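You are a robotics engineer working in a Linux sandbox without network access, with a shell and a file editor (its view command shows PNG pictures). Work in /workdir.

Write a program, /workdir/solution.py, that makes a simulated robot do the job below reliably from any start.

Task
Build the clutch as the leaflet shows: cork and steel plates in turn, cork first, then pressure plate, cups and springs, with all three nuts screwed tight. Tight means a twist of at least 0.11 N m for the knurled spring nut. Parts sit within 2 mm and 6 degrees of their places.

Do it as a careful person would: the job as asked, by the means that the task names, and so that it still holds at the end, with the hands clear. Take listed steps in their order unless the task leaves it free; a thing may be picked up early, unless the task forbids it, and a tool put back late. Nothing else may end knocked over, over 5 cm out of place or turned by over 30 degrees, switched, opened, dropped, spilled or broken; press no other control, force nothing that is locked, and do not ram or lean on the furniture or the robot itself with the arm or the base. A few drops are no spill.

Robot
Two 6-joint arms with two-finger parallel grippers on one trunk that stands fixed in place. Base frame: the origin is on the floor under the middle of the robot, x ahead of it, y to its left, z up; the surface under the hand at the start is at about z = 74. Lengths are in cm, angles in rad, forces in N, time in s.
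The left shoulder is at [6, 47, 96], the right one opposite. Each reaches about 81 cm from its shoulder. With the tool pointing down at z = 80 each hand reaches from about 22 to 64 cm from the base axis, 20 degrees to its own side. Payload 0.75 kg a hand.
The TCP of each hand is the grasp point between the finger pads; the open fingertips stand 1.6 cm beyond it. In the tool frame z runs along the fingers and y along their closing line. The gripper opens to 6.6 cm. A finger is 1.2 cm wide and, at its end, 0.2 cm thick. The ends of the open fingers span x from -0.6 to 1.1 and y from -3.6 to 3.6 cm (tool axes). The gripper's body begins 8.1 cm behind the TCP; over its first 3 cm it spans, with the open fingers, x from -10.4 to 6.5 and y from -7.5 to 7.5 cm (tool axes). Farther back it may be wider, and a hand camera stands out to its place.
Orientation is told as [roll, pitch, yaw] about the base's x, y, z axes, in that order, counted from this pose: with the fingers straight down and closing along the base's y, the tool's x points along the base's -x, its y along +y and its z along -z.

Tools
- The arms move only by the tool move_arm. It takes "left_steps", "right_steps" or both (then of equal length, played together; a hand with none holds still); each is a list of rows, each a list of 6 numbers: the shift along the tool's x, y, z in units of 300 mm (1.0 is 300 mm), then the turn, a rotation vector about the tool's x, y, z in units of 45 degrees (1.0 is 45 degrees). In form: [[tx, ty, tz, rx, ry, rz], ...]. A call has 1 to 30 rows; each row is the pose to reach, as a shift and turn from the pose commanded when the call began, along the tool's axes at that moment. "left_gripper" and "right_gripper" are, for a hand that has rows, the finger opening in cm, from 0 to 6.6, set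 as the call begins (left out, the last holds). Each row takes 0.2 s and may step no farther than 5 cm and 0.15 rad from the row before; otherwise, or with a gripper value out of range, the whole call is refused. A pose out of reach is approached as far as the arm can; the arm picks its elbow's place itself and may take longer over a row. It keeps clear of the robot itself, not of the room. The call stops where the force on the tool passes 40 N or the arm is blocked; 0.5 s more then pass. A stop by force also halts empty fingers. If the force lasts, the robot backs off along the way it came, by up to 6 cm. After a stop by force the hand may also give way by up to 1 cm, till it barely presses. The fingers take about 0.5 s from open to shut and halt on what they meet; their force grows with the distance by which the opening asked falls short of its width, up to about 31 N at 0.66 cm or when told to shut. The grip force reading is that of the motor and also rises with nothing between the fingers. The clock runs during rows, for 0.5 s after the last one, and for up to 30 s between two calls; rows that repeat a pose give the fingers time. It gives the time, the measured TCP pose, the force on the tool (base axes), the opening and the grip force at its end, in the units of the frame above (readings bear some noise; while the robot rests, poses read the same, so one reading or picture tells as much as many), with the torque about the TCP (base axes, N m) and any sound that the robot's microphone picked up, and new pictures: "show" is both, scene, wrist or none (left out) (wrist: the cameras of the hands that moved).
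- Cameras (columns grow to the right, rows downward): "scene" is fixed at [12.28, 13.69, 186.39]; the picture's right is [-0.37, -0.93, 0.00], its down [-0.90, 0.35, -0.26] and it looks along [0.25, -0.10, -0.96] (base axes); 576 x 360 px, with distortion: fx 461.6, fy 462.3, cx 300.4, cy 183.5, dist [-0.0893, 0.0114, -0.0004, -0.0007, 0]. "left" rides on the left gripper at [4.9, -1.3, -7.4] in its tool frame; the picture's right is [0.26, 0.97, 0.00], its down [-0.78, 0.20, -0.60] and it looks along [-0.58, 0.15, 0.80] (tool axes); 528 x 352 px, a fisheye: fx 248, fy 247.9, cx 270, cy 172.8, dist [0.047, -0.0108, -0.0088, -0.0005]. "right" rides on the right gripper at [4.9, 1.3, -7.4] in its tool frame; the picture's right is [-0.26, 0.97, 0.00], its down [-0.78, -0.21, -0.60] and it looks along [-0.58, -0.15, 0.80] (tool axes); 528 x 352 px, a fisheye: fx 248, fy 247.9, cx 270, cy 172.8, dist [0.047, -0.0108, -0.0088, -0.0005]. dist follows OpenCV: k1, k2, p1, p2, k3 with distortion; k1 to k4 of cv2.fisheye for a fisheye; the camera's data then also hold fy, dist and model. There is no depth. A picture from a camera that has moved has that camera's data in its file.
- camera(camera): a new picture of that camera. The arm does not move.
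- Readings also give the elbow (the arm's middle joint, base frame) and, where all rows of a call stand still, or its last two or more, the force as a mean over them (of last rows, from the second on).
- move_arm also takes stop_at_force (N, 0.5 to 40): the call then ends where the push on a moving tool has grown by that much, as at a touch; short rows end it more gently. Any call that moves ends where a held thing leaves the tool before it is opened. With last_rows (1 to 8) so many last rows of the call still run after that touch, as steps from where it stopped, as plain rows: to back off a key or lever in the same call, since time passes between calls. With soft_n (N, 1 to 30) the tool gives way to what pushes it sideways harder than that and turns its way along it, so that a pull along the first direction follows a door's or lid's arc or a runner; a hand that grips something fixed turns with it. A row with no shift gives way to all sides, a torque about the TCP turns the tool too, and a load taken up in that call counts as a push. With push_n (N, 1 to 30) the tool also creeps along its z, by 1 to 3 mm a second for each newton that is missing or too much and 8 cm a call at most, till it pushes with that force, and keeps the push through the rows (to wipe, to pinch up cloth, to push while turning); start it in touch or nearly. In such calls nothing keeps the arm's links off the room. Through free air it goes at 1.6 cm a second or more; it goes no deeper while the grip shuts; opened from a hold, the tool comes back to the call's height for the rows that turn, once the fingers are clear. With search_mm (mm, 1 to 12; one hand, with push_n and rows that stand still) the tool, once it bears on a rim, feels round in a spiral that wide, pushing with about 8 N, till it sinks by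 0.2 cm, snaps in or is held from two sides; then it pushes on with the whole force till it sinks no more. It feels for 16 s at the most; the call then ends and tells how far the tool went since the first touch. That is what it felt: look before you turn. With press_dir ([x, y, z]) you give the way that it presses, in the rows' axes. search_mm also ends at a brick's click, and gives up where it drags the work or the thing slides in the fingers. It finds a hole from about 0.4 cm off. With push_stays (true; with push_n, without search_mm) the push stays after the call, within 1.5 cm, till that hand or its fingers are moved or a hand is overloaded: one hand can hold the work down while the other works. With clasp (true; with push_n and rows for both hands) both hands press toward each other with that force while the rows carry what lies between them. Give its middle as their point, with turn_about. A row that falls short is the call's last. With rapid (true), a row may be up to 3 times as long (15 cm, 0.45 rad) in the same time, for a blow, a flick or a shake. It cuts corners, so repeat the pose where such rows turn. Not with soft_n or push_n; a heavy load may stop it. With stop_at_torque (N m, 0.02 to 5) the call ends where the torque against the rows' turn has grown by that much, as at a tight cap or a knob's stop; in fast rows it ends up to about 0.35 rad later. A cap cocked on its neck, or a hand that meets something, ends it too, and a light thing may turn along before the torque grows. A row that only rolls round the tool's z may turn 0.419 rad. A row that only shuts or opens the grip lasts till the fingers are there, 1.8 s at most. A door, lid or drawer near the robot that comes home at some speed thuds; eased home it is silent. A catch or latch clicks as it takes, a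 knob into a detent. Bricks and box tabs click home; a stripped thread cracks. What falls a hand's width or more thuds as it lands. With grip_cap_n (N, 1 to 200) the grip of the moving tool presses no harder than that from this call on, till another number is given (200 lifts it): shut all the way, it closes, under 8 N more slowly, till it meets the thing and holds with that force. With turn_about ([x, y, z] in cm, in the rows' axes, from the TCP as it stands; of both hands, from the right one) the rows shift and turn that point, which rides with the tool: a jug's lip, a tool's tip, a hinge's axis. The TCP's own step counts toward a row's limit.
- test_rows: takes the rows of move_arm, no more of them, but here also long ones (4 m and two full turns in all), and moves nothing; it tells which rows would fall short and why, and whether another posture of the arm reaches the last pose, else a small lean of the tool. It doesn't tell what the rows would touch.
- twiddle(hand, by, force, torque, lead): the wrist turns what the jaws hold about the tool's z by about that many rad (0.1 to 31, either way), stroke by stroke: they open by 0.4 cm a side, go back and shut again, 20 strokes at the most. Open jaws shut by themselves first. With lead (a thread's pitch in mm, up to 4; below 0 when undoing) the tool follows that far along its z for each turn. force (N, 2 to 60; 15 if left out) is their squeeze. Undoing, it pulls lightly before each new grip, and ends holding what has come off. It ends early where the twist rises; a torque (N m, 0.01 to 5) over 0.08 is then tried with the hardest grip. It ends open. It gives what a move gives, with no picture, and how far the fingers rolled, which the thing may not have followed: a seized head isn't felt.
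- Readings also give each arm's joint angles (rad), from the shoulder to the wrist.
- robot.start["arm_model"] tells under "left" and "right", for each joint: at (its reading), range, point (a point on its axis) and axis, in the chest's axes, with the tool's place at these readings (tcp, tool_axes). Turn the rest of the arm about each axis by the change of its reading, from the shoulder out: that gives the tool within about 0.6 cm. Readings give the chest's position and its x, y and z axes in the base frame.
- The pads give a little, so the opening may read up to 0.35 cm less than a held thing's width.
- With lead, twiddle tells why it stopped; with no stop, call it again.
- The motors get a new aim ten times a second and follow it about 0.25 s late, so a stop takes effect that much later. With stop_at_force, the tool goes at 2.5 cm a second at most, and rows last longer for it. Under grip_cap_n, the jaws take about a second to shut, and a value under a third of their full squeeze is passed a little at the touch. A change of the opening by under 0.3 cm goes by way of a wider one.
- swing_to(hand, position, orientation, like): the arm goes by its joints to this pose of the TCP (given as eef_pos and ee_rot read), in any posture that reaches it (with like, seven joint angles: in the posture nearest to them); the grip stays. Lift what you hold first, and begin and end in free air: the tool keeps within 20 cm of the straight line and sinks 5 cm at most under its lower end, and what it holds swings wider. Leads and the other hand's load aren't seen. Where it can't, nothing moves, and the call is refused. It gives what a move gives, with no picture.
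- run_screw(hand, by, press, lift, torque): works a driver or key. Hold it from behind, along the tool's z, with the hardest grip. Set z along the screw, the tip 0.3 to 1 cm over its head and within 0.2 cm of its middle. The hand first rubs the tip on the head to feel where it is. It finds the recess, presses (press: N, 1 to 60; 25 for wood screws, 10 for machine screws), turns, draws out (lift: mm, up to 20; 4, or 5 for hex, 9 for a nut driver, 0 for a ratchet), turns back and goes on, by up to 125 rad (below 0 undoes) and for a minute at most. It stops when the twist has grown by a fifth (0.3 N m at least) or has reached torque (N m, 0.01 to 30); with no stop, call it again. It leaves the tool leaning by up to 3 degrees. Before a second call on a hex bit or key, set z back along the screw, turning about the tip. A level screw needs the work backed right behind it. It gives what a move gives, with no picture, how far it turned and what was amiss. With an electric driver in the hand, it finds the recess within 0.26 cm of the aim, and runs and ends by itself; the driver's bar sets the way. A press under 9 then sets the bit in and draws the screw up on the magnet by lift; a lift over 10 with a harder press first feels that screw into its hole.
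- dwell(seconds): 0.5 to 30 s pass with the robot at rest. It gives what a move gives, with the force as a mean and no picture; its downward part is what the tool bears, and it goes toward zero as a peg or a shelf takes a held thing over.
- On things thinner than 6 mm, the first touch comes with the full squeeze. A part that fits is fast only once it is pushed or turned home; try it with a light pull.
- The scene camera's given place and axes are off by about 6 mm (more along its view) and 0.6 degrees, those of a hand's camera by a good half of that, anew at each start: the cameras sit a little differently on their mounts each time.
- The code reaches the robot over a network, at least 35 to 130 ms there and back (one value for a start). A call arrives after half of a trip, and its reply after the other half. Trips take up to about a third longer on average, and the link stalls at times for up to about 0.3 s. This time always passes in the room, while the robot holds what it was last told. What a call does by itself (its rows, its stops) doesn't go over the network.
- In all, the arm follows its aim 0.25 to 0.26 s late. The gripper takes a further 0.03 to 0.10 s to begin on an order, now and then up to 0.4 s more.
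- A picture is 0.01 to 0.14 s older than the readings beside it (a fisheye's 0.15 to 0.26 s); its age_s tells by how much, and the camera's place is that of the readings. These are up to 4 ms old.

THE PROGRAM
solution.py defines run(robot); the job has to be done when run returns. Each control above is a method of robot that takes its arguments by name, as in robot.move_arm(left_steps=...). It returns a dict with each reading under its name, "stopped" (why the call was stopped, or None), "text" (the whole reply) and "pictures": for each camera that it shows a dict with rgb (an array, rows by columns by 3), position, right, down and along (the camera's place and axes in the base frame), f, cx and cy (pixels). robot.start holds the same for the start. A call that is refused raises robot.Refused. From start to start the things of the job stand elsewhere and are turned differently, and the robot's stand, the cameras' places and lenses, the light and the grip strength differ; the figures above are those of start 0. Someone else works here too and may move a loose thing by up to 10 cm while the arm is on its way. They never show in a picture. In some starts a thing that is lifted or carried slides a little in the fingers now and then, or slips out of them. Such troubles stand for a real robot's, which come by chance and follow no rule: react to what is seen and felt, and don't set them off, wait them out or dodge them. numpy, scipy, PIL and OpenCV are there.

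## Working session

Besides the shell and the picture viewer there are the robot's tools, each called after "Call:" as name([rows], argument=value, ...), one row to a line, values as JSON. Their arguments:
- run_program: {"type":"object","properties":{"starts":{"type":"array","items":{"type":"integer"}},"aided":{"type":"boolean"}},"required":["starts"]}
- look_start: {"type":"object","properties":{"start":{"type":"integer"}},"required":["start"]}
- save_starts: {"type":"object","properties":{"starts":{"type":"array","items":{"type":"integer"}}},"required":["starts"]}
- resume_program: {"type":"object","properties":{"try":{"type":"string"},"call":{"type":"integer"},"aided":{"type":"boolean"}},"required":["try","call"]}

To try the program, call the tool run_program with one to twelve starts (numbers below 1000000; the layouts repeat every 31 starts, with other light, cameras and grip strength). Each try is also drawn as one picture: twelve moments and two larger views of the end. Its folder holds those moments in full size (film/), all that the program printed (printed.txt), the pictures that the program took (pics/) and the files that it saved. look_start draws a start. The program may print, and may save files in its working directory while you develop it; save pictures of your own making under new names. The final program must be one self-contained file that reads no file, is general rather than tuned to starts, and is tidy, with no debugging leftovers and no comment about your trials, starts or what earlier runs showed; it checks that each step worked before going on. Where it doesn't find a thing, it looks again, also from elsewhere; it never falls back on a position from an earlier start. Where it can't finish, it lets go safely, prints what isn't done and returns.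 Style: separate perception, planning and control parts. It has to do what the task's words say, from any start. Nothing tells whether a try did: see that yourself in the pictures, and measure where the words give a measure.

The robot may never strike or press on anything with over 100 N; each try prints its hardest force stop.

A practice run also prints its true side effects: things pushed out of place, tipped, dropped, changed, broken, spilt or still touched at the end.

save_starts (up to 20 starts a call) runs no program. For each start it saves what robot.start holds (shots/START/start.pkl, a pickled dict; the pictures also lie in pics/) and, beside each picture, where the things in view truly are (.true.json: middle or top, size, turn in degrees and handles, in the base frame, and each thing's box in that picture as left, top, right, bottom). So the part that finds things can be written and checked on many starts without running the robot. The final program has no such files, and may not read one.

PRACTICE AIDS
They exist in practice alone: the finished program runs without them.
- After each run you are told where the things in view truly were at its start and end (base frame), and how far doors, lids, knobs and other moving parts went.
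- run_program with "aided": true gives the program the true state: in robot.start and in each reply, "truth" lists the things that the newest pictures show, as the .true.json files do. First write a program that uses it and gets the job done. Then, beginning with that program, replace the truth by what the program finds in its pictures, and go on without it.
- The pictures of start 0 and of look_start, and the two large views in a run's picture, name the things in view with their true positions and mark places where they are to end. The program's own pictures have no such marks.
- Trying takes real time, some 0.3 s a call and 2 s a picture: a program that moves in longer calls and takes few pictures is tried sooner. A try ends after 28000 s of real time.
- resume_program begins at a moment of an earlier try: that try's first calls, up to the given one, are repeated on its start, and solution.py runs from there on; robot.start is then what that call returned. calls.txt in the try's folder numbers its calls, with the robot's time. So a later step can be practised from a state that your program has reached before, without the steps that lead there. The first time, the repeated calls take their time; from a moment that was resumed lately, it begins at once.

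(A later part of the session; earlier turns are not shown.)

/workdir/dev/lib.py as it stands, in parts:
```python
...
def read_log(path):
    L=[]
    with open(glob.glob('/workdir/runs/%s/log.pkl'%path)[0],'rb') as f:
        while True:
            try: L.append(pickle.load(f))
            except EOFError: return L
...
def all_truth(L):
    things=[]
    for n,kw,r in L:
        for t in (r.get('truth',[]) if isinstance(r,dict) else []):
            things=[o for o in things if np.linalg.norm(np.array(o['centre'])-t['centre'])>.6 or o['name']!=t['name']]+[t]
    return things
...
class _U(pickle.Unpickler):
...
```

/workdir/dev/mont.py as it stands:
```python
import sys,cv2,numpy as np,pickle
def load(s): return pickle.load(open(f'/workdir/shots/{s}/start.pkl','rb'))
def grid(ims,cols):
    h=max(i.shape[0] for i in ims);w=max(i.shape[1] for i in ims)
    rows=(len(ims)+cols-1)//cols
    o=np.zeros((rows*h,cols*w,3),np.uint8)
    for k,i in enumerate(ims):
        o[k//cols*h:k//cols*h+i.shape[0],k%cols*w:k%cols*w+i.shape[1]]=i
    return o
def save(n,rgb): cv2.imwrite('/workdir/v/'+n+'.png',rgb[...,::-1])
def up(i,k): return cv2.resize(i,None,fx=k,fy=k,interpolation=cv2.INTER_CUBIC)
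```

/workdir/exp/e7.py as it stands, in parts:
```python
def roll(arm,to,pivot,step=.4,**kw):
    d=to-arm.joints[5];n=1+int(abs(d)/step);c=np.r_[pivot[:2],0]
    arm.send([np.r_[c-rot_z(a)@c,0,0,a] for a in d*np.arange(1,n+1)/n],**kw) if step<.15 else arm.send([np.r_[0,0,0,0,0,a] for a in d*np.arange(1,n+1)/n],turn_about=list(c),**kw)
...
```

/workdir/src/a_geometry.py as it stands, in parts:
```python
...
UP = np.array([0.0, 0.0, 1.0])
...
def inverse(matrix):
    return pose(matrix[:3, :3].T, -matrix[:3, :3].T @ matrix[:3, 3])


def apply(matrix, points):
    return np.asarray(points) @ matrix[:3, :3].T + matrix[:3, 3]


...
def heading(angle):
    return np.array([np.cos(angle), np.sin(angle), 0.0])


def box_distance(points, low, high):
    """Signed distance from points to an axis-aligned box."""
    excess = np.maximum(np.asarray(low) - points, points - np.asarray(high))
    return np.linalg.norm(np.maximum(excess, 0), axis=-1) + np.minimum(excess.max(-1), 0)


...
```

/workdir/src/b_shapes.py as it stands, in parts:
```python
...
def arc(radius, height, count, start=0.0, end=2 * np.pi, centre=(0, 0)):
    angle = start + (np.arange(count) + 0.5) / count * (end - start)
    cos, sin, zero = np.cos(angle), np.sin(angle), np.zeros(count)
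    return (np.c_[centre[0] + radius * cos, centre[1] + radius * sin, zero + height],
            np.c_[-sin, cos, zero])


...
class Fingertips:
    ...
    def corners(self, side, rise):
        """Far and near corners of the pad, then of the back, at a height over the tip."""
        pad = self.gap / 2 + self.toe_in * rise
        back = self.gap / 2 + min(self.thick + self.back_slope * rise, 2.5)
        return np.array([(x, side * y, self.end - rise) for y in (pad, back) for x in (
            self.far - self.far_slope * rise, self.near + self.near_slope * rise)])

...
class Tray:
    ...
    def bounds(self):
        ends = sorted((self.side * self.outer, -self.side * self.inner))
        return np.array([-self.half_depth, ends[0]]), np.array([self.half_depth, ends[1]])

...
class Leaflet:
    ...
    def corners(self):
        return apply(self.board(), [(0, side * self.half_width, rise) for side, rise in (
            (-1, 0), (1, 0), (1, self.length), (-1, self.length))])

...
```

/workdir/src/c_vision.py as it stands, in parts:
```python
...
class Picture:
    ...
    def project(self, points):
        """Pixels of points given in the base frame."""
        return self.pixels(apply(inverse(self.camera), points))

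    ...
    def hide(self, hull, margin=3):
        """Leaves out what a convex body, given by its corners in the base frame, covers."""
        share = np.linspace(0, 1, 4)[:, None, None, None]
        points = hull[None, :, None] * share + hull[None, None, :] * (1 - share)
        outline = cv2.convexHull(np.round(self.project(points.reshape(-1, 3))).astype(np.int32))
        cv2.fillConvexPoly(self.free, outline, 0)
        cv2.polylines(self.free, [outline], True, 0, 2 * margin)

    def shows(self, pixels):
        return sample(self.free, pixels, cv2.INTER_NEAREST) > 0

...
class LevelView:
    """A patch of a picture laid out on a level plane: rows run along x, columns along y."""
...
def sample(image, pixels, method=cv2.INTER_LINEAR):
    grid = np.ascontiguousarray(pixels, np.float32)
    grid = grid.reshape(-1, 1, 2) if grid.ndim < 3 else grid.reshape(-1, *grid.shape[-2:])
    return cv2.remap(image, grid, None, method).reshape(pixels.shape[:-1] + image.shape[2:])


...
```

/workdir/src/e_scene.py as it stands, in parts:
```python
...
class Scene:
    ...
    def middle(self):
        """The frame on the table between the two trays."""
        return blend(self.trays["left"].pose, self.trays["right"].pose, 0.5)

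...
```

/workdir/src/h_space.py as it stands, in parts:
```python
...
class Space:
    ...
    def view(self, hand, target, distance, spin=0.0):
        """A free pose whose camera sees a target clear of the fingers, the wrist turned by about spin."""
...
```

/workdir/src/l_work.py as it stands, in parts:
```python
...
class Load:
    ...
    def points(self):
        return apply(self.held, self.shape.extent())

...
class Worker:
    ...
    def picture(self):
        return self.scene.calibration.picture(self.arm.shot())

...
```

View /workdir/v/a.png

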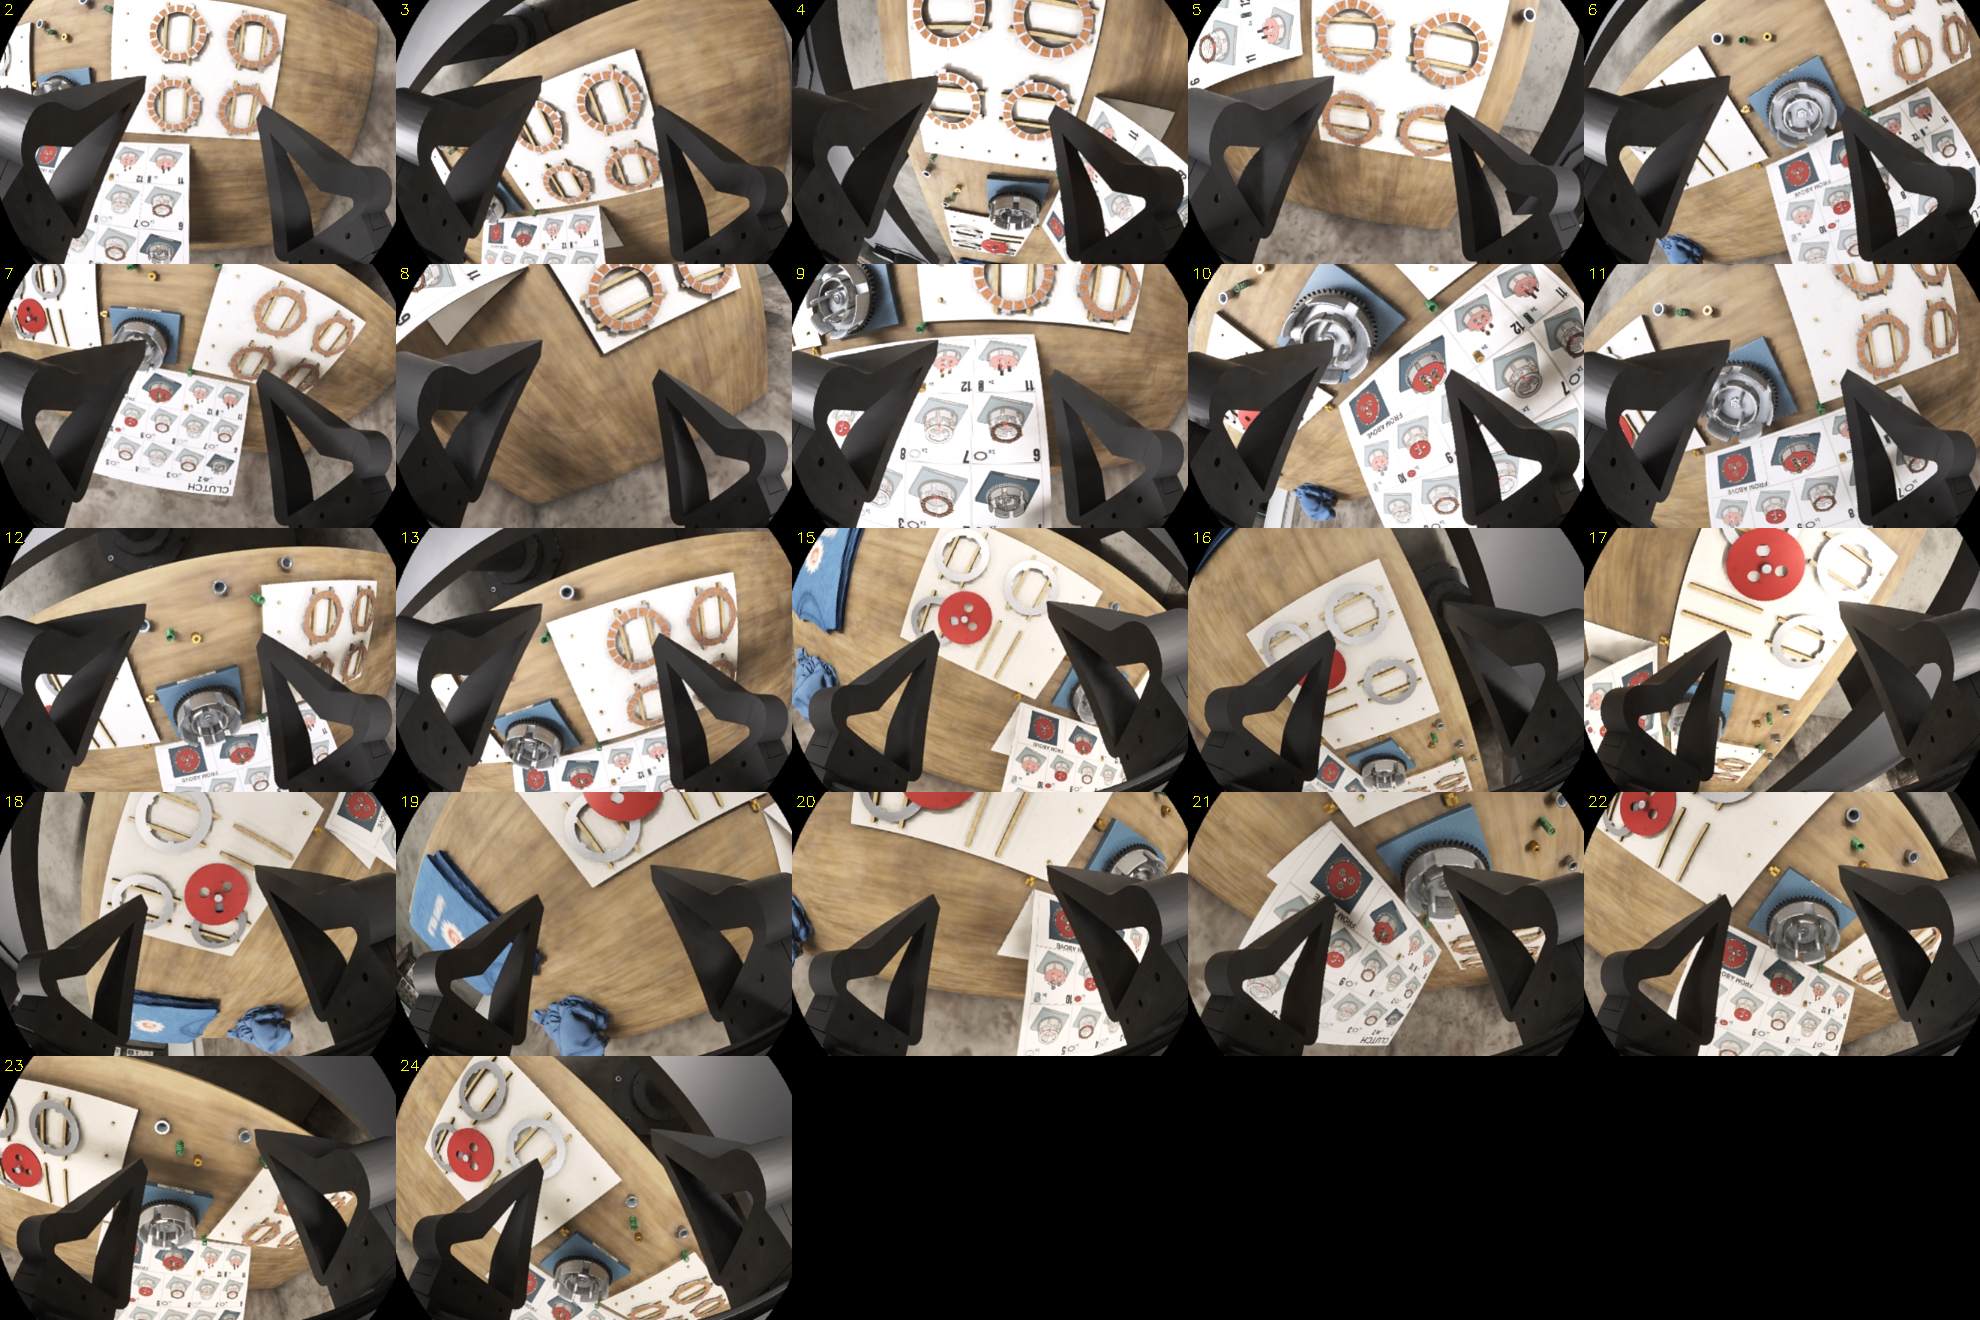

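```bash
cd /workdir/dev; cat >> lib.py <<'E'
def survey_data(run):
    p=sorted(glob.glob('/workdir/runs/%s/state_*.pkl'%run),key=lambda p:int(p.split('_')[-1][:-4]))[0]
    sc,shots=_U(open(p,'rb')).load()[1][:2];L=read_log(run)[:27]
    return sc,shots,all_truth(L)
E
cat > w3.py <<'E'
from lib import *
import warnings;warnings.simplefilter('ignore')
out=[]
for run in sys.argv[1:]:
    sc,shots,T=survey_data(run);M=sc.middle();p=.125
    X,Y=np.meshgrid(np.arange(24,-24,-p),np.arange(54,-54,-p),indexing='ij');P=apply(M,np.dstack([X,Y,0*X+.8]))
    for t in sc.trays.values(): P[...,2]+=1.4*(box_distance(apply(inverse(t.pose),P)[...,:2],*t.shape.bounds())<0)
    C=[]
    for sh in shots:
        pic=sc.calibration.picture(sh);u=pic.project(P);c=sample(pic.colour,u);d=P-pic.camera[:3,3];r=np.linalg.norm(d,axis=2)
        ok=pic.shows(u)&(r<42)&(-d[...,2]/r>.7);c[~ok]=np.nan;C.append(c)
    C=np.array(C);im=np.nan_to_num(np.nanmedian(C,0)).astype(np.uint8);n=np.isfinite(C[...,0]).sum(0)
    out+=[im,cv2.applyColorMap(np.clip(n*32,0,255).astype(np.uint8),cv2.COLORMAP_VIRIDIS)[...,::-1]]
    print(run,[(t['name'][-6:],*apply(inverse(M),t['centre'])[:2].round(0).tolist()) for t in T if 'nut' in t['name']])
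save('a',grid(out,2))
E
python3 w3.py 019_start0 019_start7 019_start17
```

```text
019_start0 [('ng nut', 15.0, -15.0), ('ng nut', 2.0, -10.0)]
019_start7 [('ng nut', -16.0, -15.0)]
019_start17 [('ng nut', -17.0, -26.0)]
```

View /workdir/v/a.png

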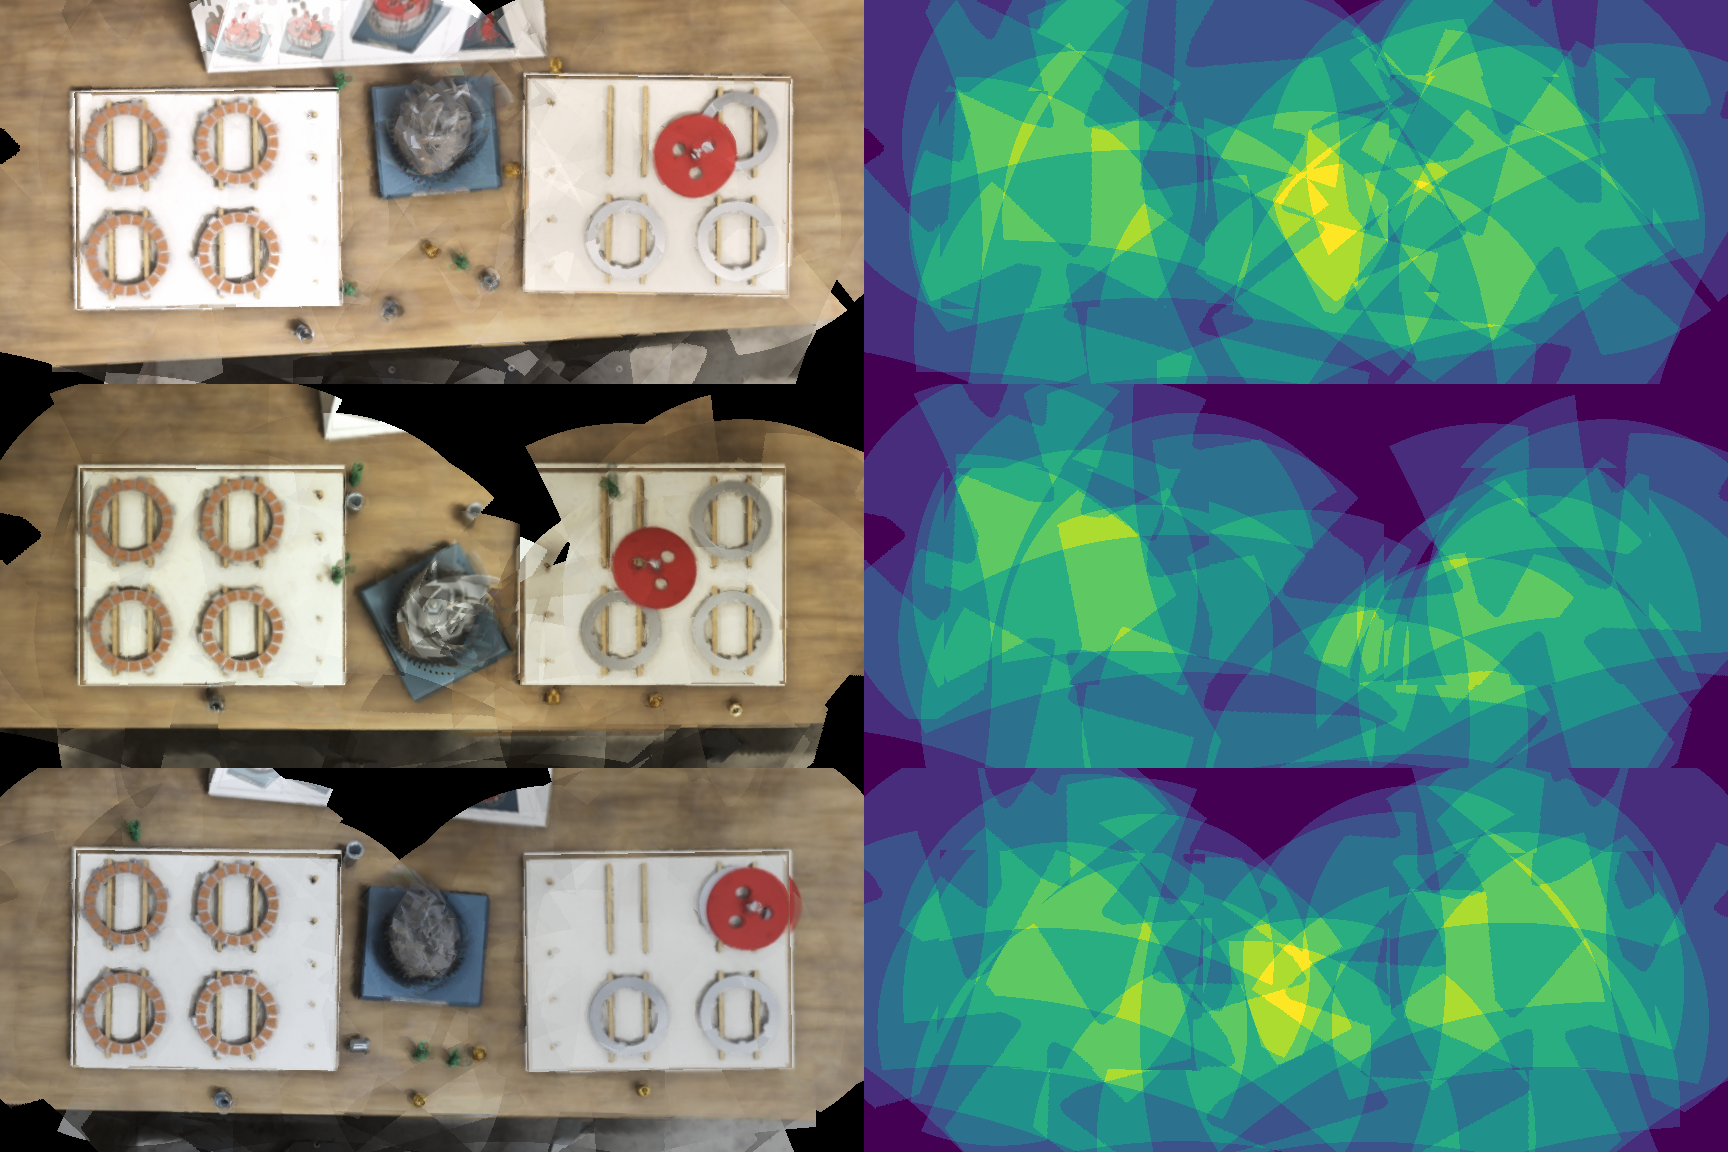

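```bash
cd /workdir/dev; cat > w4.py <<'E'
from lib import *
import warnings,time;warnings.simplefilter('ignore')
def hulls(sc):
    B=sc.basket;s=B.shape
    yield apply(B.pose,[(x*s.base_x,y*s.base_y,z) for x in(-1,1) for y in(-1,1) for z in(0,1.5)])
    yield apply(B.pose,np.r_[arc(6.6,2,12)[0],arc(5.8,6.8,12)[0],arc(2.6,9,6)[0]])
    c=sc.leaflet.shape.corners();yield apply(sc.leaflet.pose,np.r_[c,c*(1,1,0)])
def blobs(view):
    c=np.log(cv2.GaussianBlur(view.colour,(0,0),.25/view.pitch)+15)
    f=np.dstack([.5*c[...,1],1.5*(c[...,0]-c[...,1]),c[...,1]-c[...,2]])
    least=np.full(f.shape[:2],np.inf,np.float32)
    for a in np.arange(8)*np.pi/8:
        sh=np.round(1.7*heading(a)[:2]/view.pitch).astype(int)
        d=[np.linalg.norm(f-np.roll(f,k*sh,(0,1)),axis=2) for k in(-1,1)]
        least=np.minimum(least,.7*np.minimum(*d)+.3*np.maximum(*d))
    return np.dstack([least,f])
out=[]
for run in sys.argv[1:]:
    sc,shots,T=survey_data(run);M=sc.middle();t0=time.time();A=[]
    for sh in shots:
        pic=sc.calibration.picture(sh)
        for h in hulls(sc): pic.hide(h,1)
        v=LevelView(pic,M[:3,3]+1.4*UP,56,.25);d=v.points-pic.camera[:3,3];r=np.linalg.norm(d,axis=2)
        b=blobs(v);b[(v.free==0)|(r>48)|(-d[...,2]/r<.55)]=np.nan;A.append(b[112:-112])
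    A=np.array(A);n=np.isfinite(A[...,0]).sum(0);m=np.nan_to_num(np.nanmedian(A,0));s=cv2.GaussianBlur(m[...,0]*n/(n+.5),(0,0),1);P=v.points[112:-112]
    pk=np.argwhere((s>=cv2.dilate(s,np.ones((7,7))))&(s>.1));pk=pk[np.argsort(-s[tuple(pk.T)])]
    print(run,time.time()-t0,len(pk))
    for i,j in pk[:24]:
        t=min(T,key=lambda t:np.hypot(*(t['centre'][:2]-P[i,j,:2])));e=np.hypot(*(t['centre'][:2]-P[i,j,:2]))
        print('  %.2f n%d'%(s[i,j],n[i,j]),apply(inverse(M),P[i,j])[:2].round(0),m[i,j,1:],t['name'][-6:]+' %.1f'%e if e<6.5 else '',end='\n' if 0 else ';')
    print()
    out.append(up(np.clip(s[::-1,::-1,None]*500,0,255).astype(np.uint8).repeat(3,2),2))
save('a',grid(out,2))
E
python3 w4.py 019_start0 019_start5 019_start7 019_start17
```

```text
019_start0 6.830879211425781 70
  0.54 n6 [  6. -31.] [2.54 0.24 0.09]  plate 2.2;  0.45 n5 [  3. -33.] [2.6  0.36 0.09]  plate 1.8;  0.44 n6 [  6. -35.] [2.57 0.18 0.01]  plate 2.9;  0.41 n3 [14. 12.] [ 2.38 -0.33  0.27] spring 0.7;  0.36 n5 [-12.  11.] [ 2.44 -0.48  0.3 ] spring 0.4;  0.36 n9 [-9. -4.] [ 2.45 -0.39  0.32] spring 0.5;  0.32 n5 [  3. -10.] [2.44 0.36 0.59] ng nut 0.3;  0.32 n7 [  2. -29.] [2.3  0.98 0.08]  plate 4.2;  0.32 n7 [  4. -28.] [2.3  0.97 0.09]  plate 4.2;  0.31 n6 [  1. -29.] [2.36 0.87 0.07]  plate 4.3;  0.31 n6 [  0. -31.] [2.32 1.06 0.09]  plate 4.2;  0.30 n10 [ 15. -16.] [2.55 0.28 0.54] ng nut 0.5;  0.29 n3 [-17.  16.] [ 2.29 -0.   -0.02] ng cup 0.5;  0.29 n6 [ -0. -33.] [2.34 1.03 0.08]  plate 4.3;  0.28 n8 [  8. -29.] [2.32 0.85 0.09]  plate 5.0;  0.27 n7 [  9. -31.] [2.29 0.99 0.09]  plate 5.1;  0.26 n6 [  4. -38.] [2.37 0.68 0.07]  plate 3.2;  0.26 n7 [  7. -28.] [2.31 0.98 0.09]  plate 4.6;  0.25 n9 [-11.  -7.] [ 2.4  -0.01 -0.01] ng cup 0.2;  0.25 n7 [  9. -36.] [2.28 0.83 0.15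]  plate 2.8;  0.23 n6 [-15.   5.] [ 2.32 -0.    0.01] ng cup 0.5;  0.23 n5 [  0. -35.] [2.48 0.86 0.08]  plate 4.9;  0.21 n5 [  2. -37.] [2.37 0.97 0.07]  plate 5.2;  0.21 n1 [-19. -57.] [2.56 0.07 0.08] ;
019_start5 6.354477882385254 82
  0.56 n7 [  4. -18.] [2.57 0.19 0.08]  plate 2.2;  0.48 n8 [  6. -21.] [2.42 0.34 0.2 ]  plate 2.5;  0.45 n7 [  2. -20.] [2.45 0.43 0.1 ]  plate 1.6;  0.44 n5 [ 16. -25.] [ 2.38 -0.48  0.35] spring 0.1;  0.34 n7 [  3. -15.] [2.18 1.08 0.08]  plate 4.8;  0.33 n5 [-19.  28.] [ 2.34 -0.43  0.34] spring 0.2;  0.32 n6 [ -1. -20.] [2.14 1.25 0.09]  plate 4.3;  0.31 n7 [  7. -17.] [2.18 1.11 0.09]  plate 5.0;  0.31 n7 [ -0. -18.] [2.09 1.15 0.09]  plate 4.5;  0.31 n7 [  2. -16.] [2.13 0.92 0.1 ]  plate 4.7;  0.30 n7 [  9. -20.] [2.18 1.25 0.1 ]  plate 5.2;  0.29 n7 [  0. -17.] [2.07 1.11 0.09]  plate 4.5;  0.29 n4 [-16.   3.] [ 2.42 -0.39  0.33] spring 0.1;  0.28 n6 [  8. -18.] [2.2  1.06 0.09]  plate 5.1;  0.28 n7 [  6. -16.] [2.22 0.96 0.08]  plate 5.0;  0.27 n3 [2. 9.] [ 2.67 -0.05  0.01] ng cup 0.1;  0.27 n6 [ -1. -21.] [2.23 0.98 0.09]  plate 4.5;  0.26 n7 [-17.  -6.] [ 2.38 -0.03  0.01] ng cup 0.4;  0.26 n8 [-16. -18.] [2.49 0.28 0.59] ng nut 3.4;  0.25 n8 [-17. -15.] [2.45 0.33 0.6 ] ng nut 0.2;  0.25 n6 [-1. 47.] [ 2.3  -0.08  0.02] ng cup 0.2;  0.22 n3 [-19.  55.] [2.36 0.25 0.29] ;  0.21 n1 [-21. -56.] [2.55 0.07 0.08] ;  0.20 n8 [13.  1.] [2.44 0.31 0.54] ng nut 0.1;
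019_start7 5.7412590980529785 108
  0.66 n7 [ -1. -28.] [2.55 0.18 0.15]  plate 0.8;  0.55 n5 [  3. -30.] [2.55 0.15 0.15]  plate 3.2;  0.37 n6 [  1. -33.] [2.2  1.06 0.12]  plate 4.5;  0.36 n6 [  2. -26.] [2.26 0.65 0.25]  plate 3.5;  0.34 n6 [12. 10.] [ 2.26 -0.44  0.37] spring 1.0;  0.34 n6 [ -1. -32.] [2.21 1.07 0.12]  plate 4.0;  0.33 n7 [ -2. -31.] [2.22 1.1  0.13]  plate 3.7;  0.32 n7 [  5. -31.] [2.14 1.02 0.14]  plate 5.6;  0.30 n6 [  3. -32.] [2.19 1.02 0.14]  plate 5.1;  0.30 n6 [  6. -26.] [2.18 0.85 0.22] spring 4.4;  0.27 n7 [ -3. -29.] [2.23 1.06 0.13]  plate 3.3;  0.27 n6 [  6. -30.] [2.11 1.11 0.14]  plate 5.9;  0.26 n6 [  6. -28.] [2.11 1.09 0.15]  plate 6.3;  0.25 n6 [  5. -24.] [2.22 0.97 0.15] spring 4.9;  0.25 n3 [-16.  27.] [ 2.18 -0.01  0.08] ng cup 1.0;  0.24 n5 [-16. -28.] [2.36 0.34 0.6 ] ;  0.24 n6 [ 9. 10.] [ 2.29 -0.08  0.04] ng cup 1.1;  0.23 n6 [-15. -15.] [2.5  0.28 0.59] ng nut 1.0;  0.22 n7 [ -3. -26.] [2.33 0.76 0.12]  plate 3.7;  0.22 n5 [ 8. -5.] [ 2.31 -0.01  0.08] ng cup 1.2;  0.22 n1 [-12. -56.] [2.41 0.26 0.29] ;  0.20 n7 [ 12. -22.] [ 2.22 -0.21  0.32] spring 2.3;  0.20 n5 [-17. -37.] [2.54 0.14 0.35] ;  0.20 n7 [  2. -22.] [2.44 0.35 0.19] ;
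019_start17 5.8500330448150635 80
  0.56 n7 [  5. -38.] [2.39 0.26 0.02]  plate 1.1;  0.42 n6 [  9. -39.] [2.41 0.26 0.02]  plate 2.7;  0.39 n5 [ 12. -40.] [2.23 0.99 0.04]  plate 6.0;  0.39 n5 [16. 37.] [ 2.28 -0.55  0.24] spring 1.0;  0.37 n8 [-13.  -3.] [ 2.33 -0.47  0.23] spring 0.8;  0.36 n9 [-12.   1.] [ 2.31 -0.44  0.25] spring 0.8;  0.36 n6 [  6. -42.] [ 2.15  0.4  -0.02]  plate 3.5;  0.29 n8 [-12.  -6.] [2.4  0.27 0.55] spring 3.8;  0.29 n4 [-17.  26.] [ 2.28 -0.15 -0.1 ] ng cup 0.7;  0.29 n6 [  2. -40.] [2.26 0.89 0.03]  plate 4.5;  0.27 n4 [-16. -26.] [2.41 0.26 0.52] ng nut 0.5;  0.27 n6 [ 11. -38.] [ 2.26  0.81 -0.02]  plate 4.9;  0.25 n6 [-17.   2.] [2.38 0.28 0.54] spring 5.2;  0.24 n7 [  3. -36.] [2.32 0.71 0.05]  plate 3.8;  0.24 n7 [  2. -39.] [2.23 1.13 0.02]  plate 3.9;  0.24 n7 [  2. -38.] [2.22 1.04 0.01]  plate 3.7;  0.24 n1 [-21. -56.] [ 2.54 -0.01  0.  ] ;  0.23 n6 [  5. -45.] [2.3  0.85 0.09]  plate 6.3;  0.23 n5 [  9. -45.] [2.3  0.88 0.09] ;  0.23 n7 [  7. -35.] [ 2.24  0.97 -0.01]  plate 2.7;  0.22 n6 [  3. -43.] [2.24 1.   0.01]  plate 5.5;  0.22 n7 [13. 10.] [ 2.27 -0.11 -0.08] ng cup 1.2;  0.22 n7 [  5. -35.] [ 2.44  0.23 -0.03]  plate 3.2;  0.19 n8 [-11.   9.] [ 2.59 -0.06 -0.05] ng cup 0.8;
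```

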